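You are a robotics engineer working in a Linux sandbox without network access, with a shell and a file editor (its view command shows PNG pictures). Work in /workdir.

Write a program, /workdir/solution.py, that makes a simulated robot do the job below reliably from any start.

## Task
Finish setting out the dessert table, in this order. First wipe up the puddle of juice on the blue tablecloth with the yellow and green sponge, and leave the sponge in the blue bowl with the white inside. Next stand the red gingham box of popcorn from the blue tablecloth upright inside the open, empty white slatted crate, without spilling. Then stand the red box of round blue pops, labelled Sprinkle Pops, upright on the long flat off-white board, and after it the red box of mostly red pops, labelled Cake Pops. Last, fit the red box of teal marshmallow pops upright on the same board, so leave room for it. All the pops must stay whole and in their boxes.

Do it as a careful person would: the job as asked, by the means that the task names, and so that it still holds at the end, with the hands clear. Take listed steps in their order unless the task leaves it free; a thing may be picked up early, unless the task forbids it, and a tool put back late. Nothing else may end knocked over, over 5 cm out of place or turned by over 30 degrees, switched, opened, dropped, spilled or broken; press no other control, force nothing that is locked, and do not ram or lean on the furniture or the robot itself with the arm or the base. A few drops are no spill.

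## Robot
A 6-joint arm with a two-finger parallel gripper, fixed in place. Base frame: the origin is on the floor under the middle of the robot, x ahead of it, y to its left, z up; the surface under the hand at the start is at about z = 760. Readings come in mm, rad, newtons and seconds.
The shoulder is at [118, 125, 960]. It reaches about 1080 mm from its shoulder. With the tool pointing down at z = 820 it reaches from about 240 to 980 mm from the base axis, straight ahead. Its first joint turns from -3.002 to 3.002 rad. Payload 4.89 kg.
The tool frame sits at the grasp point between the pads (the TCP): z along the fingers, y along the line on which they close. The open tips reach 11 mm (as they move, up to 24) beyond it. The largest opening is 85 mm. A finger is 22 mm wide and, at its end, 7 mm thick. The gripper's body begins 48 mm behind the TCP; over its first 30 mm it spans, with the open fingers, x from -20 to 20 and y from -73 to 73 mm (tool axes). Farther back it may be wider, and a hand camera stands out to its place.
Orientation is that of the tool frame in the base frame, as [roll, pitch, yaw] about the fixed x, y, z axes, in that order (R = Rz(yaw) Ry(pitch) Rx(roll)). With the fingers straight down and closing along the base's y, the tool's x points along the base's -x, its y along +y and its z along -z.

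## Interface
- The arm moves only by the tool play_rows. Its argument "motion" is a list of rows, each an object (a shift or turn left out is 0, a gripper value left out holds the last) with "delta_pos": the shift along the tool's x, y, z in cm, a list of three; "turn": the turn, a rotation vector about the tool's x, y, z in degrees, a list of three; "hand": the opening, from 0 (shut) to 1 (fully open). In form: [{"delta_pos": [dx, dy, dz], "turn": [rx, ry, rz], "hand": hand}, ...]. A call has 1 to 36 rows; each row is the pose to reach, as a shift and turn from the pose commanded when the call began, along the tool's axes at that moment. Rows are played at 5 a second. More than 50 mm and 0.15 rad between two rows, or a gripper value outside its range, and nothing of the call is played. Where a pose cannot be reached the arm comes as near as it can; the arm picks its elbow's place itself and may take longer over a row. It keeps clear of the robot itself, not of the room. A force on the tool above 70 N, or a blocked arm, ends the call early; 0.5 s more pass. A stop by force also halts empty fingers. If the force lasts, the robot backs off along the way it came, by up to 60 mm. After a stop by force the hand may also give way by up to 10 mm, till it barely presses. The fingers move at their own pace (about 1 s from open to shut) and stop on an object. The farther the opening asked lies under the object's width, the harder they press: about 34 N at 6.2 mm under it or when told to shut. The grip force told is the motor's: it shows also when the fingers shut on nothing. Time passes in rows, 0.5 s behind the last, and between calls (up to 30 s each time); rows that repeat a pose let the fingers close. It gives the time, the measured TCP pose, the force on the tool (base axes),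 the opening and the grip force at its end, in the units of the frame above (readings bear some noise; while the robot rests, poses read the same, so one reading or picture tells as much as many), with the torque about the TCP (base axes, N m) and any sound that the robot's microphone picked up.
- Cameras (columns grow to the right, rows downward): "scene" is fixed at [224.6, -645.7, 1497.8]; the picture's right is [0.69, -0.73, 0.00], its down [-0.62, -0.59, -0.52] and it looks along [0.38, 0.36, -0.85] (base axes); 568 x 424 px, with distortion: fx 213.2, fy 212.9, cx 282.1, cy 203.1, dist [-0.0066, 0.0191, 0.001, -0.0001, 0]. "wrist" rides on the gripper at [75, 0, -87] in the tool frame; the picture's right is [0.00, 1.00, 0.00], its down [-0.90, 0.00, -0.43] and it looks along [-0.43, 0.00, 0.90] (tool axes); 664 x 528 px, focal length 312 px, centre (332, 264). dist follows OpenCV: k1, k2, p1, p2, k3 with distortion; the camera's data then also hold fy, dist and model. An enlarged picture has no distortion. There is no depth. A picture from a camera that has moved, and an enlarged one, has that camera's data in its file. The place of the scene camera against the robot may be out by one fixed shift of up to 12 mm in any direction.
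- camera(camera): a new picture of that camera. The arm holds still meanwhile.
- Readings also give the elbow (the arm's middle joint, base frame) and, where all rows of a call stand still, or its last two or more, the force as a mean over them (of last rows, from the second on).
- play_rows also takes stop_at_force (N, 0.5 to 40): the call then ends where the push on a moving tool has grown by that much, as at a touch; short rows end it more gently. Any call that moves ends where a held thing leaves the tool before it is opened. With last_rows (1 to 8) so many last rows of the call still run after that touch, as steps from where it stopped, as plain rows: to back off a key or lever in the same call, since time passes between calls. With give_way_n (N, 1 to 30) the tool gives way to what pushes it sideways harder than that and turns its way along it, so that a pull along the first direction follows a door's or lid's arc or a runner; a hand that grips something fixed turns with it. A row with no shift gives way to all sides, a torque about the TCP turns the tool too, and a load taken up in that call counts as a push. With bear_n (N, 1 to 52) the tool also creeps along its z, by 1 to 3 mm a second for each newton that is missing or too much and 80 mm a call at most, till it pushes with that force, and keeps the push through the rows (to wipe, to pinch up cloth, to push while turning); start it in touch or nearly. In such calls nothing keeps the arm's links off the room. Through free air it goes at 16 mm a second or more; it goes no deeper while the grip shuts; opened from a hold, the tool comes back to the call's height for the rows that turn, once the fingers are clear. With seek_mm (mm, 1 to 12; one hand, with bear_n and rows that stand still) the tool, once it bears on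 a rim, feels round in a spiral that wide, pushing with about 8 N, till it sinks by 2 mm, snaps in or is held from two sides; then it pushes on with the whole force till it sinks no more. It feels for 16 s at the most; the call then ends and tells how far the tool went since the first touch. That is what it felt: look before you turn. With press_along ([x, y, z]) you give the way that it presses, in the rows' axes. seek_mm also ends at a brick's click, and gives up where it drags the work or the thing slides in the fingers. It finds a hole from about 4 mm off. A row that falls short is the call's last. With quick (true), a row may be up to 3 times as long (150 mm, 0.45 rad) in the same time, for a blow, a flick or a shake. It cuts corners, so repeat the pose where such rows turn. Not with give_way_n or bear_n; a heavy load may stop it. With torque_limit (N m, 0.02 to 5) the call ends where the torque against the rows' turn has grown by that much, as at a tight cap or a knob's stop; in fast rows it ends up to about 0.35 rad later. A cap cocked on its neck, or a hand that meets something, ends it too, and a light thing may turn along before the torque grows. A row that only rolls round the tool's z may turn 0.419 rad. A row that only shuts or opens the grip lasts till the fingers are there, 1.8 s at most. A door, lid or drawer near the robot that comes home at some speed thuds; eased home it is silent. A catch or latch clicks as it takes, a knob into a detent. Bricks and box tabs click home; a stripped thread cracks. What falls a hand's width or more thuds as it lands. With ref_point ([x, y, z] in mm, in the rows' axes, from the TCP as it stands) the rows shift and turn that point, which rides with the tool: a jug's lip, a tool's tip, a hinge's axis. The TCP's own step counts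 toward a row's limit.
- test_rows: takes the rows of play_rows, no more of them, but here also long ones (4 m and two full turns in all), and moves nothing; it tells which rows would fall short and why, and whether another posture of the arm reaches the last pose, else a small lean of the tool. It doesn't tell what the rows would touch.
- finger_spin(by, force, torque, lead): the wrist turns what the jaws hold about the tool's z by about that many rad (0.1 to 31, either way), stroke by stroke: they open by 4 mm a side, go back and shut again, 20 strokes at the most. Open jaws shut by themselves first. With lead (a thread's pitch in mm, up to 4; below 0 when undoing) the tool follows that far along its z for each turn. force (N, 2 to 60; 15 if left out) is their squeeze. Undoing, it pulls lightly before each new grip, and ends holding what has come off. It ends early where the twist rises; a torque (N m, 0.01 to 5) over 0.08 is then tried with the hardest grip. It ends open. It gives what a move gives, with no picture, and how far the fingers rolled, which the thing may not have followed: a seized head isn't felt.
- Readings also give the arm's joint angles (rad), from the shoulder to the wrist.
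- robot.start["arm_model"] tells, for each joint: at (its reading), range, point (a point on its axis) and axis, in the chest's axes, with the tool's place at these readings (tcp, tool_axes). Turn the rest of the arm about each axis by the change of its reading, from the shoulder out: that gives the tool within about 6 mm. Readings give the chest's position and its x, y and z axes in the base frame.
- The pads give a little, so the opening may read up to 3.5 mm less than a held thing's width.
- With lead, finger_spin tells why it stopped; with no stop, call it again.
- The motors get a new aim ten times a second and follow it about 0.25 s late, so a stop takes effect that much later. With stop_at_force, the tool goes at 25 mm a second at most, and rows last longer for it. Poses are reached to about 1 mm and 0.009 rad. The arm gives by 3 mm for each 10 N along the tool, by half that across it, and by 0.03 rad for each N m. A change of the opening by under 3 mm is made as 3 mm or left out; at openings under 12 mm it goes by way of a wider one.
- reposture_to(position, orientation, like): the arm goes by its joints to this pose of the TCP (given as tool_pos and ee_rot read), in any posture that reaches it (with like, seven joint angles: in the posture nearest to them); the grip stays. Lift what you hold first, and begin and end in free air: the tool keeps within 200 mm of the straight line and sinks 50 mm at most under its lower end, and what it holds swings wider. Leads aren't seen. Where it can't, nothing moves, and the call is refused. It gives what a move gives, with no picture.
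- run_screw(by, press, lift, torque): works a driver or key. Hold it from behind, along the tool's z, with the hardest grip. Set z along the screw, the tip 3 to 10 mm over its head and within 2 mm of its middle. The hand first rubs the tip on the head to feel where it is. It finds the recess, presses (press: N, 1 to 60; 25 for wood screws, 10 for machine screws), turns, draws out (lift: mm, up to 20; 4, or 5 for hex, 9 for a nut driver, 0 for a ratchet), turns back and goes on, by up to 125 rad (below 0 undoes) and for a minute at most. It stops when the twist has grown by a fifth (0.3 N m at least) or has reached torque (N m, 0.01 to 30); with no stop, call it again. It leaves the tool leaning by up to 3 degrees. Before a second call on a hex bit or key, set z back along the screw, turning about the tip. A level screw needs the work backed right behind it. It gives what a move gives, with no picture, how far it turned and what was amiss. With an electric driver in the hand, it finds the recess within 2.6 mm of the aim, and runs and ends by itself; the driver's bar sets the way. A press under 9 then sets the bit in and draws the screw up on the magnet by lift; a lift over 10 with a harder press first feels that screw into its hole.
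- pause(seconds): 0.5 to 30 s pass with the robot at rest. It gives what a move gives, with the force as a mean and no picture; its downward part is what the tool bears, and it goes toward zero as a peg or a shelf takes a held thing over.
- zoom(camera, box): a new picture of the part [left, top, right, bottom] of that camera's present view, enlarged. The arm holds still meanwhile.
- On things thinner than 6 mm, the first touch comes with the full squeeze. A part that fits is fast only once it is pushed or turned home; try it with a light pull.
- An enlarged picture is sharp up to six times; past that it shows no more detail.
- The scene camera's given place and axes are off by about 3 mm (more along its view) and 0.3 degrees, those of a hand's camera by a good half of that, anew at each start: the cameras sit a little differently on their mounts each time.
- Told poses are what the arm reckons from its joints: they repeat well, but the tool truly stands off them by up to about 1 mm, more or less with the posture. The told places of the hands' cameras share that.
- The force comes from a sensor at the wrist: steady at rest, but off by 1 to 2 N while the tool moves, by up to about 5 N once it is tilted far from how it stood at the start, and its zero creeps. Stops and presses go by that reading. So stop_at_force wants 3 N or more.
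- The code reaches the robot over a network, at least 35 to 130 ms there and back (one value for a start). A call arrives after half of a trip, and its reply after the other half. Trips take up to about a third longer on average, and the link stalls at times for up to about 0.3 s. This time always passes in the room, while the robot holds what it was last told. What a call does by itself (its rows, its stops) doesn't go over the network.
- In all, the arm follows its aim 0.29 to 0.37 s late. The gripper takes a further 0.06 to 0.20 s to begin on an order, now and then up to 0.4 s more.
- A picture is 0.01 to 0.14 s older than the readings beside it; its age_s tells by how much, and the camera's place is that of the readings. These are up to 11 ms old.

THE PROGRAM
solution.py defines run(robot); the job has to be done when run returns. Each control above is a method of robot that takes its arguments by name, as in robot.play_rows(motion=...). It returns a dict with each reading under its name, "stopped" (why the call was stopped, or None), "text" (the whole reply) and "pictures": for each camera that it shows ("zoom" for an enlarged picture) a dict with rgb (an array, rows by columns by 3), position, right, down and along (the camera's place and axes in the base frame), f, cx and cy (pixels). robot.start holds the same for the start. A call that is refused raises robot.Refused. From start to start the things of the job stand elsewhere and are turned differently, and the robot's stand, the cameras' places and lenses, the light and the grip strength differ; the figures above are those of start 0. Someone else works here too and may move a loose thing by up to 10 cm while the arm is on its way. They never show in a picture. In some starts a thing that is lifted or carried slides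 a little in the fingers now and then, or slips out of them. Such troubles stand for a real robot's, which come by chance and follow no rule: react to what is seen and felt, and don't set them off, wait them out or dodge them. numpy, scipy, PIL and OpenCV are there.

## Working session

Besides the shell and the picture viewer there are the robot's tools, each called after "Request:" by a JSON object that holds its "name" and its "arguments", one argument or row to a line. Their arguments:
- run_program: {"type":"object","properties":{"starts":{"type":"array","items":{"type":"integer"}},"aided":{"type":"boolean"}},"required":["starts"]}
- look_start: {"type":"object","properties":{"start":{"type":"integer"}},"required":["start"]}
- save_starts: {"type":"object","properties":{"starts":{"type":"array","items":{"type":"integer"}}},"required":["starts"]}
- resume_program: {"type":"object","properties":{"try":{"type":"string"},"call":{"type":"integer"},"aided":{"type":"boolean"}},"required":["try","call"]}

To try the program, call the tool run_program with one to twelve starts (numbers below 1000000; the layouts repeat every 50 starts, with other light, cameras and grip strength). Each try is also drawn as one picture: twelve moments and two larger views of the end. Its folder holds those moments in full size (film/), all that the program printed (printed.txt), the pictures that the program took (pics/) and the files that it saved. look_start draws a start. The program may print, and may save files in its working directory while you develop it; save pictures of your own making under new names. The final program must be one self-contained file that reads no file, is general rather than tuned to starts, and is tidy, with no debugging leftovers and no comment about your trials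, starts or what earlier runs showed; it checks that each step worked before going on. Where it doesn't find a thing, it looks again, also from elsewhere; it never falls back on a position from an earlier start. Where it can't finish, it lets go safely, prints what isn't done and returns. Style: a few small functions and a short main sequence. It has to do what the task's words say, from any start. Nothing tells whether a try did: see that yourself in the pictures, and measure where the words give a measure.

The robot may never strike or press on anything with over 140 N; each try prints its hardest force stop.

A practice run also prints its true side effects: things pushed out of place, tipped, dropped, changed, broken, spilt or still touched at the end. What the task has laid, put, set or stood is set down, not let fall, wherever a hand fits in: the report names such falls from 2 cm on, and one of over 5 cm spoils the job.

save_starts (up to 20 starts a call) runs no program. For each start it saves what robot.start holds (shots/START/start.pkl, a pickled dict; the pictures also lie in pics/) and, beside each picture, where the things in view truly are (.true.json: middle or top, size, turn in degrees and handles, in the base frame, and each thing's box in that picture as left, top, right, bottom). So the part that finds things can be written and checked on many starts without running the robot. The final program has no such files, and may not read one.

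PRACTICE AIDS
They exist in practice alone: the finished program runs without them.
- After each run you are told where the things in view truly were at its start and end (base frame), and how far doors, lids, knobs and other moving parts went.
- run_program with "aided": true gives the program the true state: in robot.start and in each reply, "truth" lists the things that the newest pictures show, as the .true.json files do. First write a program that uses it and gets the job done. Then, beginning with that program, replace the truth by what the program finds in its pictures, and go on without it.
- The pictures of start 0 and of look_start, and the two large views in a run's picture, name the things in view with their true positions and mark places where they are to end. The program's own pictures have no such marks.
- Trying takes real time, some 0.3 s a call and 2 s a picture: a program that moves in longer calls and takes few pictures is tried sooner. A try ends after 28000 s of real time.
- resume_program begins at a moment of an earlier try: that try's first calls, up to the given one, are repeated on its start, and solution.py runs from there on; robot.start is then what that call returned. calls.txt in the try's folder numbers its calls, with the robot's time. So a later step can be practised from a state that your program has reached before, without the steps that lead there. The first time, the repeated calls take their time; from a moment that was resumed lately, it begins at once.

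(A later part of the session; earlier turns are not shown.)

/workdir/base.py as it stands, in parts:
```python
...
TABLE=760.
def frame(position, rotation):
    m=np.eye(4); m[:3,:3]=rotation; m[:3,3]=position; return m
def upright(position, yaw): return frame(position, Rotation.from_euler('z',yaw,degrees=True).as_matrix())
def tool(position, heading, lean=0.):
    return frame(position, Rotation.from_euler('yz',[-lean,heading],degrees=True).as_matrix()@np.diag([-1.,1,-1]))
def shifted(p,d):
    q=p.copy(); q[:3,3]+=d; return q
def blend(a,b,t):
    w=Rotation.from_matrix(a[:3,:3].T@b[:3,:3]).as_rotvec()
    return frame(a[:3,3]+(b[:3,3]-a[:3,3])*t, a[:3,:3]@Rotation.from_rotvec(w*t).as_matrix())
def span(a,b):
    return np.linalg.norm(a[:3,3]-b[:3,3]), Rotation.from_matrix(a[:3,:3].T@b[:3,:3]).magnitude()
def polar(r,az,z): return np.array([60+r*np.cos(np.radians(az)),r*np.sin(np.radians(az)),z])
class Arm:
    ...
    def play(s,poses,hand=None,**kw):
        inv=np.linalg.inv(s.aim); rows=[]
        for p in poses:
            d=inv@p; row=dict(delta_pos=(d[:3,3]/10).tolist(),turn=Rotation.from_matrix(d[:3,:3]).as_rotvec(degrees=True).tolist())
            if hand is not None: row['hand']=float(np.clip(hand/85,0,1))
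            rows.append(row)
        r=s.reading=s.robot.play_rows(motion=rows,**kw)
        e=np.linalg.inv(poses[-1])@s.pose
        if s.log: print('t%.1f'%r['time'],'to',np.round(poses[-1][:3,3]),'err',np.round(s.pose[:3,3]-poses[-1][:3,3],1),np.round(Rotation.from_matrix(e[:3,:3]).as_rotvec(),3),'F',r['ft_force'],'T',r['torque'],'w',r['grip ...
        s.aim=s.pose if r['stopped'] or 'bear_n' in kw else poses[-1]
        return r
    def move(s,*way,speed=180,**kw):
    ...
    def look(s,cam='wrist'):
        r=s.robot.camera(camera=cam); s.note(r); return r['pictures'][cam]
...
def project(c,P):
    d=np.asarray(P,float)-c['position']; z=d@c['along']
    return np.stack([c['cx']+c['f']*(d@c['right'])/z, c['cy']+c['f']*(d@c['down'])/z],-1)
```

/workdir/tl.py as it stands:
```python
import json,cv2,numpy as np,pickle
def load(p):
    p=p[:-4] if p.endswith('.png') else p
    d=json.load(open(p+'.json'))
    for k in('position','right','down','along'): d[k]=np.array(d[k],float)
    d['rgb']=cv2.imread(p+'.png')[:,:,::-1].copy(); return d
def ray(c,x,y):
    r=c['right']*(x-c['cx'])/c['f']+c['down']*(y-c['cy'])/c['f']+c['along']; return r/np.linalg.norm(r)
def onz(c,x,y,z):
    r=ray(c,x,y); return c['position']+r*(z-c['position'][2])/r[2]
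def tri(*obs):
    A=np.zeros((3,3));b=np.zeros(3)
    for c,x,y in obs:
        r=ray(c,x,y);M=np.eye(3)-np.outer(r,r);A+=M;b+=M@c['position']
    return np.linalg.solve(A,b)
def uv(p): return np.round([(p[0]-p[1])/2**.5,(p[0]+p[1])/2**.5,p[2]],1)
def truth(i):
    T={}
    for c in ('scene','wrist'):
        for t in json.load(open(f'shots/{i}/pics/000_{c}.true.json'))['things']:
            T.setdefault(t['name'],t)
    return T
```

View /workdir/v/a.png

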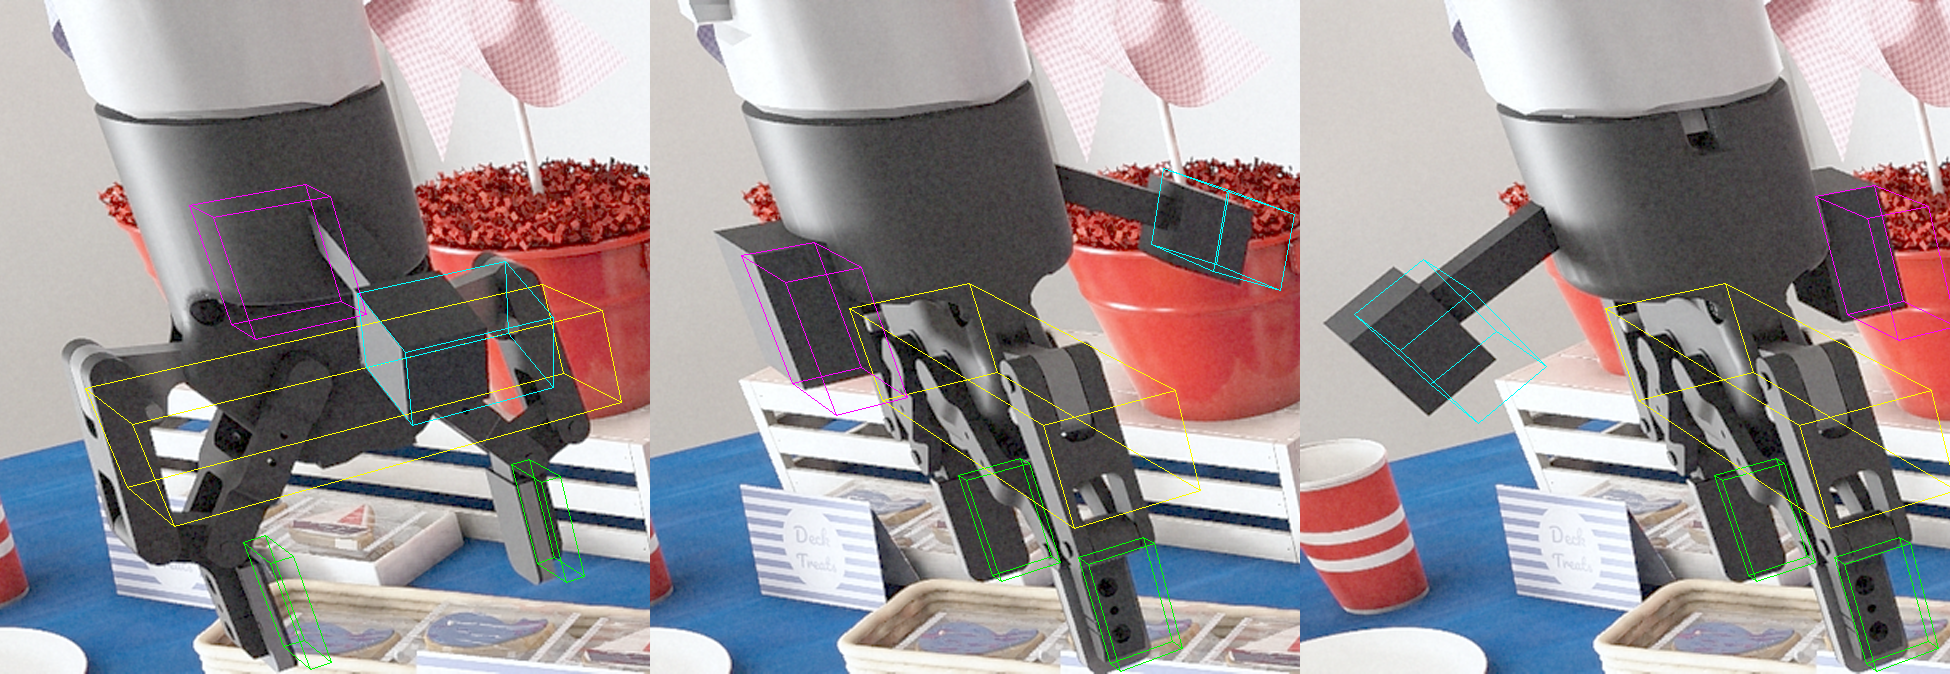

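```bash
cd /workdir; python3 - <<'E'
from tl import *
c=load('runs/008_start4/pics/016_wrist')
pp=[(277,214,915),(306,214,905),(330,214,917),(358,214,916),(385,214,905),(290,249,918),(316,250,923),(345,248,918),(371,246,911)]
print([ (uv(onz(c,*p))-[620,0,760]).round().tolist() for p in pp])
E
cat > kin.py <<'E'
from base import *
from collections import namedtuple
Kind=namedtuple('Kind','size heads radius')
KINDS={
 'sponge':Kind((90,60,32),[],0),
 'popcorn':Kind((106,61,165),[],0),
 'sprinkle':Kind((106,70,112),[(-34,23,153),(11,21,142),(-19,-29,172),(23,-28,173),(66,-28,178)],19),
 'cake':Kind((111,70,112),[(6,20,133),(69,20,149),(-42,-22,152),(6,-21,151),(54,-21,151)],19),
 'marshmallow':Kind((111,70,112),[(-67,18,155),(-35,18,145),(-6,18,157),(28,18,156),(61,18,145),(-53,-20,158),(-21,-20,163),(13,-20,158),(44,-20,151)],18),
}
def spheres(lo,hi,r):
    ax=[np.linspace(a+r,b-r,max(1,int(np.ceil((b-a-2*r)/max(1.3*r,12)))+1)) if b-a>2*r else [(a+b)/2] for a,b in zip(lo,hi)]
    g=np.stack(np.meshgrid(*ax),-1).reshape(-1,3); return np.c_[g,np.full(len(g),r)]
def hand_spheres():
    parts=[((-11,42,-26),(11,52,15),5),((-18,40,-48),(18,68,-24),12),((-20,-73,-90),(20,73,-48),12),((-57,-15,-115),(-35,15,-77),8),((-38,-38,-170),(38,38,-80),38),((-30,-38,-110),(37,38,-84),12),((35,-8,-125),(70,8,-100),8),((62,-15,-116),(98,15,-80),15)]
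    s=[spheres(*p) for p in parts]
    return np.vstack(s+[x*[1,-1,1,1] for x in s[:2]])
HAND=hand_spheres()
class Kin:
    def __init__(s,start):
        m=start['arm_model']; P=np.array(m['point'])+start['chest position']; n=np.array(m['axis'][1]); z=np.array(m['tool_axes'][2])
        flat=lambda d:np.linalg.norm(d-(d@n)*n)
        s.base=P[0]; s.upper=flat(P[3]-P[1]); s.fore=flat(P[4]-P[3]); s.side=(P[5]-P[0])@n
        s.wrist=np.linalg.norm(np.cross(P[6]-P[5],z)); s.hand=(np.array(m['tcp'])+start['chest position']-P[5])@z
        s.range=np.delete(np.array(m['range']),2,0)
    def solve(s,T):
        x,z,p=T[:,:3,0],T[:,:3,2],T[:,:3,3]; up=np.array([0,0,1.])
        dot=lambda a,b:(a*b).sum(-1)
        c=p-s.hand*z-s.base
        q1=np.arctan2(c[:,1],c[:,0])-np.arcsin(np.minimum(1,s.side/np.hypot(c[:,0],c[:,1])))
        e=np.c_[np.cos(q1),np.sin(q1),0*q1]; n=np.cross(up,e)
        w=np.cross(z,n); w/=np.linalg.norm(w,axis=1)[:,None]
        f=c-s.wrist*w-s.side*n; r,h=dot(f,e),f[:,2]; d=np.hypot(r,h)
        q3=np.arccos(np.clip((d*d-s.upper**2-s.fore**2)/(2*s.upper*s.fore),-1,1))
        q2=np.arctan2(r,h)-np.arctan2(s.fore*np.sin(q3),s.upper+s.fore*np.cos(q3))
        q4=q2+q3+np.arctan2(w[:,2],dot(w,e))
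        q5=np.arccos(dot(z,n)); q6=np.arctan2(dot(np.cross(-w,x),z),dot(-w,x))
        q=np.c_[q1,q2,q3,q4,q5,q6]
        room=np.minimum((np.minimum(q-s.range[:,0],s.range[:,1]-q)*200).min(1),s.upper+s.fore-d)
        room=np.minimum(room,(np.abs(np.sin(q5))-0.25)*200)
        el=s.upper*(np.sin(q2)[:,None]*e+np.cos(q2)[:,None]*up)
        pts=[el+(f-el)*t for t in np.linspace(0,1,9)]+[f-15*n,f+60*n,f+s.side*n-15*w,c-50*w,c-15*z,c+35*z,c+80*z]
        rad=np.array([65,55,45,45,45,45,45,45,50,45,45,46,45,46,42,42])
        return q,room,np.stack(pts,1)+s.base,rad
if __name__=='__main__':
    k=Kin(pickle.load(open('shots/0/start.pkl','rb'))); print(vars(k))
    for p,rot,q in [([375.1,-303.8,1250.6],[3.136,1.049,0.78],[-0.6,-0.04,1.567,1.22,2.592,1.93]),([509.5,-226.9,1000.1],[-3.137,0.524,2.36],[-0.719,-0.098,2.274,2.698,1.607,0.056]),([374.4,-304.8,1250.4],[3.13,1.48,0.344],[-0.62,0.387,1.14,0.115,2.541,3.011])]:
        print(k.solve(frame(p,Rotation.from_euler('xyz',rot).as_matrix())[None])[0].round(3),q)
    for name,way in (('mast',[tool(polar(450,az,950),az,0) for az in (-94,-95.5,-98)]),('near',[tool(polar(r,-70,900),-70,40) for r in (420,411,400)]),('far',[tool(polar(r,-45,1040),-45,40) for r in (1020,1035,1040)]),('nearv',[tool(polar(r,-45,790),-45,0) for r in (280,268,260)])):
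        q,room,P,rad=k.solve(np.array(way)); print(name,q.round(2).tolist(),room.round()); 
        print('  mast',(np.hypot(P[...,0]+75,P[...,1]+169)-rad).min(1).round(),'base',(np.hypot(P[:,7:,0]-60,P[:,7:,1])-rad[7:]).min(1).round(), P[1,8].round())
    print(len(HAND))
E
python3 kin.py
```

```text
[[-20.0, -67.0, 155.0], [-19.0, -32.0, 145.0], [-20.0, -2.0, 157.0], [-20.0, 32.0, 156.0], [-19.0, 67.0, 145.0], [23.0, -52.0, 158.0], [24.0, -19.0, 163.0], [22.0, 17.0, 158.0], [21.0, 50.0, 151.0]]
{'base': array([5.990e+01, 1.000e-01, 9.599e+02]), 'upper': np.float64(425.0120129218291), 'fore': np.float64(391.94694617833443), 'side': np.float64(134.01493), 'wrist': np.float64(99.93769588100827), 'hand': np.float64(242.0727899999999), 'range': array([[-2.96706,  2.96706],
       [-1.65806,  1.95477],
       [ 0.03491,  2.86234],
       [-1.15192,  4.76475],
       [-2.96706,  2.96706],
       [-3.05433,  3.05433]])}
[[-0.601 -0.04   1.567  1.221  2.591  1.93 ]] [-0.6, -0.04, 1.567, 1.22, 2.592, 1.93]
[[-0.719 -0.099  2.275  2.699  1.607  0.054]] [-0.719, -0.098, 2.274, 2.698, 1.607, 0.056]
[[-0.62   0.388  1.138  0.116  2.54   3.01 ]] [-0.62, 0.387, 1.14, 0.115, 2.541, 3.011]
mast [[-1.94, -0.03, 2.11, 2.08, 1.57, -0.3], [-1.97, -0.03, 2.11, 2.08, 1.57, -0.3], [-2.01, -0.03, 2.11, 2.08, 1.57, -0.3]] [150. 150. 150.]
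  mast [19. 14.  5.] base [242. 242. 242.] [ -68. -304. 1192.]
near [[-1.75, -0.03, 2.75, 3.35, 1.24, -0.42], [-1.77, -0.06, 2.78, 3.34, 1.23, -0.44], [-1.8, -0.1, 2.81, 3.31, 1.21, -0.46]] [22. 17. 11.]
  mast [52. 56. 61.] base [82. 71. 57.] [  32. -133. 1027.]
far [[-0.94, 1.14, 0.37, 2.2, 1.47, -0.12], [-0.94, 1.32, 0.0, 2.01, 1.47, -0.12], [-0.94, 1.32, 0.0, 2.02, 1.47, -0.12]] [14. -7. -7.]
  mast [324. 347. 347.] base [683. 700. 704.] [ 528. -639. 1162.]
nearv [[-1.28, -0.06, 2.75, 2.69, 1.57, -0.5], [-1.31, -0.1, 2.78, 2.68, 1.57, -0.52], [-1.33, -0.13, 2.8, 2.67, 1.57, -0.54]] [23. 17. 12.]
  mast [119. 114. 112.] base [79. 65. 56.] [  94. -128. 1032.]
175
```

```bash
cd /workdir; cat > t_ortho.py <<'E'
from tl import *
from base import project
import glob,sys
def handmask(c):
    h,w=c['rgb'].shape[:2]
    m=np.zeros((h,w),np.uint8)
    poly=np.array([(-400,120),(-260,125),(-215,120),(-185,100),(-135,38),(-100,38),(-98,105),(-140,175),(-125,215),(-85,188),(0,188)])/312
    poly=np.vstack([poly,poly[::-1]*[-1,1],[(3,3),(-3,3)]])
    cv2.fillPoly(m,[np.int32(poly*c['f']+[c['cx'],c['cy']])],1); return m>0
def cloth(rgb):
    r,g,b=cv2.GaussianBlur(rgb,(0,0),0.8).astype(float).transpose(2,0,1)+4
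    return (r<0.45*b)&(g<0.75*b)&(g>r*1.2)
if __name__=='__main__':
    ims=[]
    for run in sys.argv[1:]:
        cs=[load(p) for p in sorted(glob.glob(f'runs/{run}/pics/*wrist.png'))[1:]]
        U,V=np.meshgrid(np.arange(250,1300,3.),np.arange(800,-700,-3.))
        P=np.stack([(U+V)/2**.5,(V-U)/2**.5,U*0+760],-1)
        n=0;k=0;best=np.full(U.shape,1e9);im=np.zeros(U.shape+(3,),np.uint8)
        for c in cs:
            u=project(c,P).astype(np.float32)
            ok=cv2.remap((~handmask(c)).astype(np.uint8),u,None,cv2.INTER_NEAREST)>0
            ok&=(P-c['position'])@c['along']>0
            cl=cv2.remap(cloth(c['rgb']).astype(np.uint8),u,None,cv2.INTER_NEAREST)>0
            n=n+ok;k=k+(ok&cl)
            d=np.linalg.norm(P-c['position'],axis=-1); s=ok&(d<best); best[s]=d[s]; im[s]=cv2.remap(c['rgb'],u,None,cv2.INTER_LINEAR)[s]
        ims+=[im[:,:,::-1],np.dstack([np.where(n>0,np.where(k>0,255,0),100)]*3).astype(np.uint8)]
    cv2.imwrite('v/a.png',cv2.resize(np.hstack(ims),None,fx=1.4,fy=1.4))
E
python3 t_ortho.py 007_start159 007_start128
```

```text
(no output)
```

View /workdir/v/a.png

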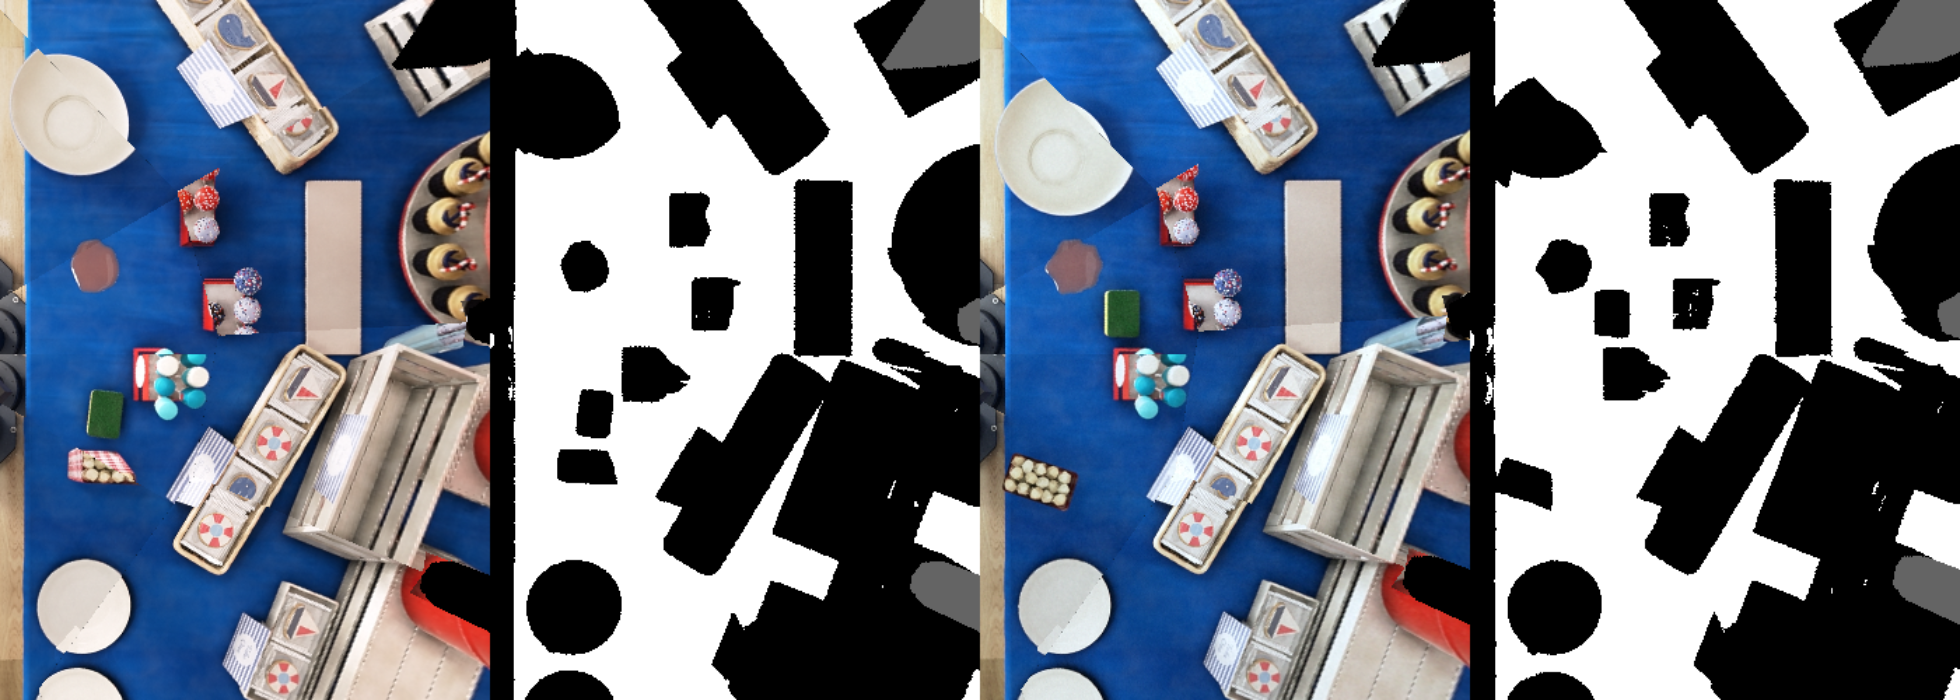

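```bash
cd /workdir; cat > plan.py <<'E'
from kin import *
import itertools
KINDS['marshmallow']=Kind((111,70,112),[(-67,20,155),(-32,19,145),(-2,20,157),(32,20,156),(67,19,145),(-52,-23,158),(-19,-24,163),(17,-22,158),(50,-21,151)],17)
KINDS['board']=Kind((370,116,9),[],0)
KINDS['crate']=Kind((395,154,133),[],0)
KINDS['bowl']=Kind((250,250,100),[],0)
POPS=('sprinkle','cake','marshmallow')
CELL=4.; ORIGIN=np.array([-400.,-1400.]); SHAPE=(480,680)
Solid=namedtuple('Solid','pose lo hi round pad')
def body(name,pose):
    k=KINDS[name]; l,w,h=k.size
    if name=='bowl': return [Solid(pose,(0,0,0),(0,0,h),l/2,0)]
    if name=='crate':
        a,b=l/2,w/2
        return [Solid(pose,(x0,y0,0),(x1,y1,h),0,0) for x0,y0,x1,y1 in((-a,-b,a,10-b),(-a,b-10,a,b),(-a,-b,14-a,b),(a-14,-b,a,b))]
    out=[Solid(pose,(-l/2,-w/2,0),(l/2,w/2,h),0,0)]
    if k.heads: out.append(Solid(pose,np.min(k.heads,0),np.max(k.heads,0),0,k.radius))
    return out
def distance(s,P):
    L=(P-s.pose[:3,3])@s.pose[:3,:3]
    d=np.maximum(np.maximum(s.lo-L,L-s.hi),0)
    return np.hypot(np.maximum(np.hypot(d[...,0],d[...,1])-s.round,0),d[...,2])-s.pad
MAST=[Solid(upright((-75,-169,0),0),(0,0,0),(0,0,1350),20,0),Solid(upright((-75,-169,0),0),(0,0,1350),(0,0,1600),55,0)]
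def cargo(name):
    k=KINDS[name]; l,w,h=k.size
    return np.vstack([spheres((-l/2,-w/2,0),(l/2,w/2,h),14)]+[[*p,k.radius] for p in k.heads])
def apply(T,P): return np.einsum('nij,mj->nmi',T[:,:3,:3],P[:,:3])+T[:,None,:3,3]
def between(way,step=25):
    out=[way[0]]
    for a,b in zip(way,way[1:]):
        d,t=span(a,b); n=int(np.ceil(max(d/step,t*250/step,1e-3)))
        out+=[blend(a,b,k/n) for k in range(1,n+1)]
    return np.array(out)
def back(p,d): return shifted(p,-d*p[:3,2])
def raised(p,z): return shifted(p,[0,0,max(0,z-p[2,3])])
class World:
    def __init__(s,kin): s.kin=kin; s.things={}; s.clutter=np.full(SHAPE,1e3)
    def clearance(s,T,skip=(),held=None,why=False):
        T=np.asarray(T)
        q,room,L,rad=s.kin.solve(T)
        if np.abs(np.diff(q[:,5])).max(initial=0)>1: return -100
        g={'joints':room.min()+15,'elbow':(2.75-q[:,2].max())*200+15}
        P=np.concatenate([L,apply(T,HAND)],1); r=np.r_[rad,HAND[:,3]]
        g['table']=(P[...,2]-r-TABLE)[:,r>5].min()+10
        if held:
            C=cargo(held[0]); P=np.concatenate([P,apply(T@np.linalg.inv(held[1]),C)],1); r=np.r_[r,C[:,3]]
        g['mast']=min((distance(m,P)-r).min() for m in MAST)+10
        r=np.broadcast_to(r,P.shape[:2]); low=P[...,2]-r<TABLE+260; P,r=P[low],r[low]
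        if len(P):
            ij=np.clip(((P[:,:2]-ORIGIN)/CELL+.5).astype(int),0,np.array(SHAPE)-1)
            g['clutter']=(np.hypot(s.clutter[ij[:,0],ij[:,1]],np.maximum(P[:,2]-TABLE-80,0))-r).min()
            for n,pose in s.things.items():
                if n not in skip and n!='board': g[n]=min((distance(b,P)-r).min() for b in body(n,pose))
        if why: k=min(g,key=g.get); return f'{k}:{g[k]:.0f}'
        return min(g.values())
    def swing(s,a,b):
        """poses from a to b round the base"""
        ends=[]
        for T,q in zip((a,b),s.kin.solve(np.array([a,b]))[0]):
            d=T[:3,3]-s.kin.base; az=np.degrees(np.arctan2(d[1],d[0]))
            head=np.degrees(np.arctan2(-T[0,1],T[1,1])); lean=np.degrees(np.arctan2(-T[2,0],-T[2,2]))
            head+=360*np.round((np.degrees(q[0]-q[5])-head)/360)
            ends.append(np.array([np.hypot(d[0],d[1]),az,T[2,3],head,lean]))
        d=np.abs(ends[1]-ends[0]); n=int(max(d[0],d[1]*12,d[2],d[3]*4,d[4]*4)/30)+2
        return [a]+[tool(polar(*e[:3]),*e[3:]) for e in np.linspace(*ends,n)[1:-1]]+[b]
    def route(s,a,b,skip=(),held=None,rises=(0,50,100,160,220,290)):
        best=None
        for rise in rises:
            z=min(a[2,3],b[2,3])+rise; way=[a]+s.swing(raised(a,z),raised(b,z))+[b]
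            c=s.clearance(between(way),skip,held); cost=risk(c-10)+rise/2000
            if best is None or cost<best[0]: best=cost,c,way
        return best
def risk(c): return np.exp(-max(c,-60)/12)
def grips(name):
    k=KINDS[name]; l,w,h=k.size; out=[]
    if name=='sponge': opts=[(0,45,30)]+[(a,45,30) for a in(-20,20)]
    elif name=='popcorn': opts=itertools.product((25,35,45),(25,32,40),(135,142))
    else: opts=itertools.product(range(45,85,5),(20,25,30),(70,80,90))
    for end in (0,180):
        best={}
        for lean,depth,height in (opts:=list(opts)):
            G=upright((0,0,0),end)@tool((depth-l/2,0,height),0,lean)
            P=apply(np.array([back(G,d) for d in(0,15,30,60)]),HAND); r=HAND[:,3]
            own=(distance(body(name,np.eye(4))[0],P)-r)[:,r>5].min()
            pops=min([(np.linalg.norm(P-p,axis=-1)-r-k.radius).min() for p in k.heads],default=50)
            cost=risk(pops*2)+risk(own*3)*.5-depth/200
            if own>3 and pops>4 and cost<best.get(lean,(9,))[0]: best[lean]=cost,G,(end,lean,depth,height,round(own),round(pops))
        out+=best.values()
    return out
def plan(world,name,goals):
    pose=world.things[name]; opts=[]
    for cost,G,tag in grips(name):
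        g=pose@G; c1=world.clearance([back(g,d) for d in(0,30,60,90,120)],[name])
        if c1<0: continue
        for k,goal in enumerate(goals):
            p=goal@G; c2=min(world.clearance([p,shifted(p,[0,0,25])],[name],(name,G)),world.clearance([back(p,d) for d in (30,60,90)],[name]))
            if c2>0: opts.append((cost+risk(c1)+risk(c2),G,g,p,k,tag,c1,c2))
    best=None
    for cost,G,g,p,k,tag,c1,c2 in sorted(opts,key=lambda o:o[0])[:8]:
        if best and cost>best[0]: break
        rc,c3,way=world.route(g,p,[name],(name,G),(35,70,110,160,190,220))
        if best is None or cost+rc<best[0]: best=cost+rc,G,way,k,tag,c1,c2,c3
    return best
def facing(pose,base):
    """pose turned so that its y points away from the base"""
    return pose if (pose[:3,3]-base)@pose[:3,1]>0 else pose@upright((0,0,0),180)
E
cat > t_plan.py <<'E'
from plan import *
from tl import *
from t_ortho import *
import sys,time
from scipy import ndimage as ndi
def static():
    cs=[load(p) for p in sorted(glob.glob('runs/007_start159/pics/*wrist.png'))[1:]]
    U,V=np.meshgrid(np.arange(250,1400,3.),np.arange(-900,900,3.),indexing='ij')
    P=np.stack([(U+V)/2**.5,(V-U)/2**.5,U*0+760],-1);k=0
    for c in cs:
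        u=project(c,P).astype(np.float32)
        k=k+((cv2.remap((~handmask(c)&cloth(c['rgb'])).astype(np.uint8),u,None,cv2.INTER_NEAREST)>0)&((P-c['position'])@c['along']>0))
    m=(k==0)&(U>310)&~((U<620)&(V>-400)&(V<720))&~((U<800)&(V>-90)&(V<410))&~((abs(U-959)<66)&(abs(V-228)<190))
    a=np.radians(67); cu=(U-996)*np.cos(a)+(V+180)*np.sin(a); cv=-(U-996)*np.sin(a)+(V+180)*np.cos(a)
    m&=~((abs(cu)<205)&(abs(cv)<85))
    return ndi.distance_transform_edt(~m)*3
ST=static()
NAMES={'sponge':'sponge','gingham popcorn box':'popcorn','sprinkle pop box':'sprinkle','cake pop box':'cake','marshmallow pop box':'marshmallow','long white board':'board','spare bowl':'bowl'}
def true_things(i):
    T=truth(i%50); out={}
    for n,m in NAMES.items():
        if n not in T: continue
        t=T[n]; c=t.get('centre',t.get('top'))
        if m=='sponge':
            C=np.array(t['corners'])[:,:2]; d=max(C[1]-C[0],C[2]-C[1],key=np.linalg.norm); yaw=np.degrees(np.arctan2(d[1],d[0]))
        else: yaw=t['yaw']+180
        out[m]=upright((c[0],c[1],760),yaw)
    out['crate']=out['board']@upright((-180-227.7,-(996.3-958.8),0),-22.5)
    return out
def world_of(i):
    w=World(Kin(pickle.load(open(f'shots/{i}/start.pkl','rb')))); w.things=true_things(i)
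    X,Y=np.meshgrid(*[ORIGIN[k]+CELL*np.arange(SHAPE[k]) for k in(0,1)],indexing='ij')
    B=w.things['board']; L=(np.stack([X,Y,X*0],-1)-B[:3,3])@B[:3,:3]
    w.clutter=ndi.map_coordinates(ST,[(958.8-L[...,1]-250)/3,(L[...,0]+227.7+900)/3],order=1,cval=500)
    return w
if __name__=='__main__':
  for n in ('popcorn',)+POPS: print(n,[g[2] for g in grips(n)])
  for i in map(int,sys.argv[1:]):
    w=world_of(i); del w.things['sponge']; t0=time.time(); out=f'{i}'
    slots=[-118,0,118]
    for n in ('popcorn',)+POPS:
        if n=='popcorn': spots=list(itertools.product((-90,0,90),(90,-90))); goals=[w.things['crate']@upright((x,0,6),a) for x,a in spots]
        else: spots=list(itertools.product(slots,(90,-90))); goals=[w.things['board']@upright((x,0,9),a) for x,a in spots]
        b=plan(w,n,goals)
        if not b: out+=f' | {n} NONE'; continue
        cost,G,way,k,tag,c1,c2,c3=b; g=way[0];p=way[-1]
        out+=f" | {n[:4]} {tag[:2]} slot{spots[k][0]} up{way[1][2,3]-g[2,3]:.0f} {w.clearance([back(g,d) for d in(0,60,120)],[n],why=1)} {w.clearance([p],[n],(n,G),1)} {w.clearance(between(way),[n],(n,G),1)}"
        w.things[n]=goals[k]
        if n!='popcorn': slots.remove(spots[k][0])
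    print(out,f'{time.time()-t0:.1f}s')
E
python3 t_plan.py 0 1 3 6 7 8 14 18 24 44
```

```text
popcorn [(0, 25, 40, 142, 11, 50), (0, 35, 40, 142, 10, 50), (0, 45, 32, 142, 9, 50), (180, 25, 40, 142, 11, 50), (180, 35, 40, 142, 10, 50), (180, 45, 32, 142, 9, 50)]
sprinkle [(0, 45, 20, 90, 7, 8), (0, 50, 20, 90, 6, 13), (0, 55, 20, 90, 6, 18), (0, 60, 20, 80, 7, 25), (0, 65, 20, 80, 8, 31), (0, 70, 20, 70, 9, 38), (0, 75, 20, 70, 10, 45), (0, 80, 20, 70, 10, 51), (180, 60, 20, 70, 7, 8), (180, 65, 20, 70, 8, 15), (180, 70, 20, 70, 9, 22), (180, 75, 20, 70, 10, 30), (180, 80, 20, 70, 10, 38)]
cake [(0, 45, 20, 80, 5, 6), (0, 50, 20, 80, 5, 10), (0, 55, 20, 80, 6, 15), (0, 60, 20, 80, 7, 20), (0, 65, 20, 80, 8, 26), (0, 70, 20, 70, 9, 32), (0, 75, 20, 70, 10, 39), (0, 80, 20, 70, 10, 46), (180, 70, 20, 90, 9, 6), (180, 75, 20, 70, 10, 12), (180, 80, 20, 70, 10, 20)]
marshmallow [(0, 65, 20, 90, 8, 7), (0, 70, 20, 90, 9, 11), (0, 75, 20, 70, 10, 18), (0, 80, 20, 70, 10, 26), (180, 65, 20, 80, 8, 6), (180, 70, 20, 80, 9, 10), (180, 75, 20, 70, 10, 15), (180, 80, 20, 70, 10, 22)]
0 | popc (0, 45) slot0 up160 mast:18 crate:14 crate:14 | spri (0, 45) slot-118 up70 marshmallow:36 marshmallow:18 marshmallow:18 | cake (0, 45) slot118 up110 marshmallow:30 clutter:35 marshmallow:30 | mars (0, 70) slot0 up220 clutter:36 cake:17 sprinkle:16 1.8s
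1 | popc (180, 45) slot0 up160 mast:35 crate:14 crate:14 | spri (0, 45) slot-118 up70 marshmallow:36 marshmallow:18 marshmallow:18 | cake (0, 45) slot118 up110 marshmallow:30 clutter:35 marshmallow:30 | mars (0, 70) slot0 up220 clutter:36 cake:17 sprinkle:16 1.8s
3 | popc (0, 25) slot0 up160 marshmallow:42 crate:14 crate:14 | spri (0, 45) slot-118 up70 marshmallow:37 marshmallow:23 marshmallow:23 | cake (0, 45) slot118 up110 marshmallow:22 clutter:34 marshmallow:22 | mars (0, 70) slot0 up220 clutter:37 cake:17 cake:16 1.8s
6 | popc (0, 35) slot-90 up190 marshmallow:6 crate:14 joints:-3 | spri (0, 45) slot-118 up70 marshmallow:36 marshmallow:10 marshmallow:10 | cake (0, 45) slot118 up110 marshmallow:36 clutter:35 clutter:35 | mars (0, 70) slot0 up220 clutter:35 cake:17 sprinkle:16 1.3s
7 | popc (0, 35) slot-90 up160 mast:53 crate:14 crate:14 | spri (0, 45) slot-118 up70 marshmallow:36 marshmallow:13 marshmallow:13 | cake (0, 45) slot118 up110 marshmallow:29 clutter:35 marshmallow:29 | mars (0, 70) slot0 up220 clutter:35 cake:17 cake:16 1.6s
8 | popc (180, 35) slot0 up160 mast:43 crate:14 crate:14 | spri (0, 45) slot-118 up70 marshmallow:36 marshmallow:11 marshmallow:11 | cake (0, 50) slot118 up110 marshmallow:27 clutter:33 marshmallow:27 | mars (0, 70) slot0 up220 clutter:36 cake:17 sprinkle:16 1.6s
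14 | popc (0, 35) slot0 up160 mast:25 crate:14 crate:14 | spri (0, 45) slot-118 up70 marshmallow:36 marshmallow:18 marshmallow:18 | cake (0, 45) slot118 up110 marshmallow:30 clutter:35 marshmallow:30 | mars (0, 70) slot0 up220 clutter:36 cake:17 sprinkle:16 1.8s
18 | popc (180, 25) slot-90 up160 clutter:79 crate:14 crate:14 | spri (0, 45) slot-118 up70 marshmallow:36 marshmallow:28 marshmallow:28 | cake (0, 45) slot118 up70 marshmallow:15 clutter:33 marshmallow:15 | mars (0, 70) slot0 up220 clutter:36 cake:17 cake:16 1.8s
24 | popc (180, 35) slot0 up160 elbow:34 crate:14 crate:14 | spri (0, 45) slot-118 up70 marshmallow:36 marshmallow:17 marshmallow:17 | cake (0, 45) slot118 up70 marshmallow:22 clutter:35 marshmallow:22 | mars (0, 70) slot0 up220 clutter:37 cake:17 cake:16 1.7s
44 | popc (0, 25) slot0 up160 marshmallow:72 crate:14 crate:14 | spri (0, 45) slot-118 up70 marshmallow:36 marshmallow:27 marshmallow:27 | cake (0, 45) slot118 up70 marshmallow:14 clutter:33 marshmallow:14 | mars (0, 70) slot0 up220 clutter:37 cake:17 cake:16 1.4s
```

```bash
cd /workdir; python3 - <<'E'
from t_plan import *
np.save('static.npy',ST)
s=open('base.py').read()
s=s.replace("s.aim=s.pose if r['stopped'] or 'bear_n' in kw else poses[-1]","d,t=span(s.pose,poses[-1]); s.aim=s.pose if r['stopped'] or d>6 or t>0.04 else poses[-1]")
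s=s.replace("'q',r['joint angles'],","")
open('base.py','w').write(s)
E
cat > exp1.py <<'E'
import sys; sys.path.insert(0,'/workdir')
from plan import *
from t_ortho import handmask
from tl import onz
from scipy import ndimage as ndi
NAMES={'sponge':'sponge','gingham popcorn box':'popcorn','sprinkle pop box':'sprinkle','cake pop box':'cake','marshmallow pop box':'marshmallow','long white board':'board','spare bowl':'bowl'}
def sync(a,w):
    for n,m in NAMES.items():
        if n not in a.truth: continue
        t=a.truth[n]; c=t.get('centre',t.get('top'))
        if m=='sponge':
            C=np.array(t['corners'])[:,:2]; d=max(C[1]-C[0],C[2]-C[1],key=np.linalg.norm); yaw=np.degrees(np.arctan2(d[1],d[0]))
        else: yaw=t['yaw']+180
        new=upright((c[0],c[1],t.get('foot_top_z',[760])[0]),yaw)
        if m in w.things and m!=a.held and span(new,w.things[m])[0]>5: print('MOVED',m,np.round(new[:3,3]-w.things[m][:3,3]),round(np.degrees(span(new,w.things[m])[1])))
        w.things[m]=new
def show(a,m,G):
    a.look(); n=[k for k in NAMES if NAMES[k]==m][0]; t=a.truth[n]
    e=a.pose@np.linalg.inv(G)@[0,0,KINDS[m].size[2]/2,1]
    print('   in hand',m,np.round(t['centre']-e[:3],1),'tilt',t.get('tilt'),'yaw',t.get('yaw'))
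def travel(a,w,to):
    c,cl,way=w.route(a.aim,to,rises=(0,60,120,200,280,350)); print('travel clearance',round(cl)); a.move(*way[1:],speed=220)
def pick(a,w,n,planner,close=0):
    for k in range(4):
        G,way=planner(); g=way[0]; old=w.things[n]
        travel(a,w,back(g,120)); a.look(); sync(a,w)
        if span(old,w.things[n])[0]>5: continue
        a.move(back(g,55)); a.look(); sync(a,w)
        if span(old,w.things[n])[0]>5: a.move(back(g,120)); continue
        a.move(g,speed=50,stop_at_force=6)
        a.play([a.aim],hand=close); a.held=n; show(a,n,G)
        return G,way
def run(robot):
    a=Arm(robot,True); a.held=None; w=World(Kin(robot.start)); sync(a,w)
    a.look('scene'); phi=a.truth['long white board']['yaw']+90
    a.move(tool(polar(450,phi+20,1220),phi+20,-5),speed=250); c=a.look(); sync(a,w)
    B=w.things['board']; w.things['crate']=B@upright((-180-227.7,-(996.3-958.8),0),-22.5)
    X,Y=np.meshgrid(*[ORIGIN[k]+CELL*np.arange(SHAPE[k]) for k in(0,1)],indexing='ij')
    L=(np.stack([X,Y,X*0],-1)-B[:3,3])@B[:3,:3]
    w.clutter=ndi.map_coordinates(np.load('/workdir/static.npy'),[(958.8-L[...,1]-250)/3,(L[...,0]+227.7+900)/3],order=1,cval=500)
    r,g,b=cv2.GaussianBlur(c['rgb'],(0,0),1).astype(float).transpose(2,0,1)
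    m=(r>1.12*g)&(r<1.8*g)&(b>0.85*g)&(b<1.35*g)&~handmask(c); m=cv2.morphologyEx(m.astype(np.uint8),cv2.MORPH_OPEN,np.ones((9,9)))
    k,lab,st,cen=cv2.connectedComponentsWithStats(m); i=min(range(1,k),key=lambda i:np.linalg.norm((np.linalg.inv(B)@[*onz(c,*cen[i],760),1])[:2]-[0,510]))
    pud=onz(c,*cen[i],760); print('puddle',pud,st[i])
    def spl():
        o=[]
        for cost,G,tag in grips('sponge'):
            g=w.things['sponge']@G; o.append((risk(w.clearance([back(g,d) for d in(0,60,120)],['sponge']))+abs(tag[1])/200+abs(w.kin.solve(g[None])[0][0,5])/100,G,g))
        _,G,g=min(o,key=lambda x:x[0]); return G,[g]
    G,way=pick(a,w,'sponge',spl,SQ)
    lean=np.degrees(np.arcsin(np.hypot(*G[:2,2])))*np.sign((G[:3,2]@-G[:3,0]*0+np.cross(G[:3,1],[0,0,1])@G[:3,2])); G0=tool((0,0,30),0,lean)
    at=lambda x,y,z:upright(pud,phi)@upright((x,y,z),0)@G0
    c,cl,way=w.route(a.aim,at(0,-70,15),['sponge'],('sponge',G0),(40,100,160,220)); a.move(*way[1:]); show(a,'sponge',G0)
    a.move(at(0,-70,-8),speed=15,stop_at_force=4); z=a.aim[2,3]-790; print(a.reading['text'])
    for x in (-15,15):
        a.move(at(x,-70,z),at(x,70,z),at(x,-70,z),speed=80,bear_n=6); z=a.aim[2,3]-790; print(a.reading['text'][:0])
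    a.move(raised(a.aim,1000)); show(a,'sponge',G0); sync(a,w)
    bw=w.things['bowl'][:3,3]; hd=np.degrees(np.arctan2(bw[1],bw[0])); p=upright(bw,hd)@upright((0,0,8),0)@G0
    a.move(raised(p,1000)); a.look(); sync(a,w); a.move(shifted(p,[0,0,20])); a.move(shifted(p,[0,0,-10]),speed=15,stop_at_force=4)
    a.play([a.aim],hand=85); a.held=None; a.move(raised(a.aim,1000)); a.look(); sync(a,w)
    slots=[-118,0,118]
    for n in ('popcorn',)+POPS:
        print('=====',n)
        if n=='popcorn': spots=list(itertools.product((-90,0,90),(90,-90))); goals=[w.things['crate']@upright((x,0,6),t) for x,t in spots]
        else: spots=list(itertools.product(slots,(90,-90))); goals=[w.things['board']@upright((x,0,9),t) for x,t in spots]
        ch={}
        def pl():
            cost,G,way,k,tag,c1,c2,c3=plan(w,n,goals); ch['k']=k; print('plan',tag,spots[k],round(c1),round(c2),round(c3)); return G,way
        G,way=pick(a,w,n,pl)
        a.move(way[1],speed=100); show(a,n,G)
        a.move(*way[2:-1],speed=130); show(a,n,G)
        a.move(shifted(way[-1],[0,0,15]),speed=80); show(a,n,G)
        a.move(shifted(way[-1],[0,0,-10]),speed=12,stop_at_force=4)
        a.play([a.aim],hand=85); a.held=None; a.move(back(a.aim,100),speed=80); a.look(); w.things[n]=goals[ch['k']]; sync(a,w)
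        if n!='popcorn': slots.remove(spots[ch['k']][0])
    travel(a,w,tool(polar(600,phi,1150),phi,15)); a.look()
SQ=40
E
cp exp1.py solution.py
```

```text
(no output)
```

Request:
{"name": "run_program", "arguments": {
  "starts": [1],
  "aided": true
}}

```text
start 1: the program ran to its end; ended at 186 s after 96 calls; force stops 0; side effects: none; picture: runs/009_start1/film.png
truly, at the start (base frame, mm): sponge middle [290.0, -344.0, 776.0]; spare bowl top [617.0, 43.0, 768.0], turned -38.0 degrees; gingham popcorn box middle [71.0, -494.0, 842.0], turned 117.0 degrees; right popcorn crate top [577.0, -832.0, 766.0], turned -157.0 degrees; sprinkle pop box middle [615.0, -403.0, 816.0], turned -135.0 degrees; long white board middle [839.0, -517.0, 764.0], turned -135.0 degrees; cake pop box middle [707.0, -240.0, 816.0], turned -135.0 degrees; marshmallow pop box middle [403.0, -403.0, 816.0], turned -135.0 degrees; red cake pop middle [700.0, -227.0, 855.0], turned -135.0 degrees; blue sprinkle cake pop middle [697.0, -274.0, 863.0], turned -136.0 degrees; red cake pop middle [722.0, -249.0, 864.0], turned -135.0 degrees; red cake pop middle [730.0, -197.0, 861.0], turned -136.0 degrees; red cake pop middle [747.0, -224.0, 862.0], turned -134.0 degrees; blue sprinkle cake pop middle [663.0, -388.0, 875.0], turned -134.0 degrees; chocolate cake pop middle [609.0, -389.0, 860.0], turned -135.0 degrees; marshmallow pop middle [425.0, -362.0, 859.0], turned -136.0 degrees
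truly, at the end (base frame, mm): sponge middle [626.0, 52.0, 784.0]; spare bowl top [625.0, 53.0, 768.0], turned -38.0 degrees; gingham popcorn box middle [581.0, -838.0, 848.0], turned -68.0 degrees; sprinkle pop box middle [755.0, -599.0, 825.0], turned 135.0 degrees; long white board middle [839.0, -517.0, 764.0], turned -135.0 degrees; cake pop box middle [923.0, -434.0, 825.0], turned 135.0 degrees; marshmallow pop box middle [840.0, -517.0, 825.0], turned 135.0 degrees; blue sprinkle cake pop middle [727.0, -604.0, 882.0], turned 135.0 degrees; blue sprinkle cake pop middle [746.0, -569.0, 873.0], turned 136.0 degrees; marshmallow pop middle [803.0, -502.0, 874.0], turned 135.0 degrees; marshmallow pop middle [815.0, -473.0, 873.0], turned 136.0 degrees; blue sprinkle cake pop middle [749.0, -626.0, 883.0], turned 136.0 degrees; wrapped sailboat biscuit middle [595.0, -645.0, 831.0], turned -168.0 degrees; wrapped lifebuoy biscuit middle [481.0, -675.0, 831.0], turned -167.0 degrees; marshmallow pop middle [819.0, -518.0, 877.0], turned 136.0 degrees; chocolate cake pop middle [768.0, -593.0, 869.0], turned 135.0 degrees
 -6.1] tilt 0 yaw 135.0
t144.7 to [ 897. -408.  839.] err [ 0.6 -0.4 16.3] [0.002 0.007 0.004] F [1.9, -0.7, -1.0] T [-0.04, 0.03, -0.11] w 68.4 19.1 stopped in row 8: the force on the tool changed by as much as was asked; the commanded pose now lies on the row's line, as far along as the tool got {}
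t146.5 to [ 898. -409.  855.] err [0.1 0.  0. ] [ 0.002 -0.    -0.   ] F [1.8, 0.4, -1.4] T [-0.15, 0.07, -0.15] w 84.8 0.1 None {}
t149.2 to [ 848. -359.  927.] err [0.3 0.7 0.1] [-0.    -0.002 -0.   ] F [1.6, 0.5, -2.0] T [-0.19, 0.0, -0.15] w 84.8 0.0 None {}
===== marshmallow
plan (0, 70, 20, 90, 9, 11) (0, -90) 36 17 16
travel clearance 29
t155.0 to [ 298. -508.  891.] err [ 0.4 -0.5  1.2] [-0.004  0.002  0.002] F [-0.5, 4.5, 2.9] T [-0.48, 0.25, -0.42] w 84.8 0.0 None {}
t156.8 to [ 341. -465.  869.] err [ 0.  -0.4  0.6] [-0.002  0.004  0.002] F [-0.7, 4.9, 2.7] T [-0.51, 0.22, -0.51] w 84.8 0.1 None {}
t160.1 to [ 378. -428.  850.] err [ 0.4 -0.3  0.5] [-0.002  0.004  0.002] F [-1.1, 5.0, 3.0] T [-0.53, 0.24, -0.53] w 84.8 0.0 None {}
t162.2 to [ 378. -428.  850.] err [ 0.1 -0.5  0.8] [-0.002  0.004  0.002] F [-1.4, 5.3, 3.3] T [-0.55, 0.21, -0.5] w 68.4 20.4 None {}
   in hand marshmallow [ 1.1  0.5 -0.7] tilt 0 yaw -135.0
t165.7 to [ 378. -428. 1070.] err [ 0.8 -0.2  0.6] [-0.002  0.004 -0.   ] F [-0.7, 4.9, 0.5] T [-0.55, 0.27, -0.5] w 68.4 20.0 None {}
   in hand marshmallow [ 0.3  0.2 -0.5] tilt 0 yaw -135.0
t172.1 to [ 814. -492. 1070.] err [ 0.7  0.3 -0.2] [-0.004 -0.     0.001] F [1.8, 0.9, -4.8] T [-0.26, -0.13, -0.24] w 68.4 20.0 None {}
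   in hand marshmallow [ 0.2 -0.4 -1.8] tilt 0 yaw 135.0
t176.1 to [ 814. -492.  874.] err [ 0.2 -0.1  0.3] [-0.004 -0.     0.   ] F [1.9, 0.6, -4.6] T [-0.21, -0.1, -0.24] w 68.4 20.3 None {}
   in hand marshmallow [ 0.6 -0.  -1.3] tilt 0 yaw 135.0
t178.9 to [ 814. -492.  849.] err [ 0.4 -0.1 11.2] [-0.004 -0.001  0.002] F [2.4, 0.6, -2.0] T [-0.18, -0.1, -0.28] w 68.4 20.1 stopped in row 10: the force on the tool changed by as much as was asked; the commanded pose now lies on the row's line, as far along as the tool got {}
t180.3 to [ 814. -492.  860.] err [0. 0. 0.] [0. 0. 0.] F [2.1, 1.0, -2.2] T [-0.27, -0.13, -0.29] w 85.2 0.1 None {}
t182.9 to [ 748. -426.  894.] err [ 0.2  0.5 -0.1] [0. 0. 0.] F [2.3, 1.0, -2.5] T [-0.29, -0.16, -0.31] w 85.2 0.1 None {}
travel clearance 37
t186.2 to [ 484. -424. 1150.] err [0.9 2.2 1.5] [ 0.001  0.002 -0.002] F [0.7, -0.3, -0.8] T [0.03, 0.06, 0.0] w 85.2 0.1 None {}
```

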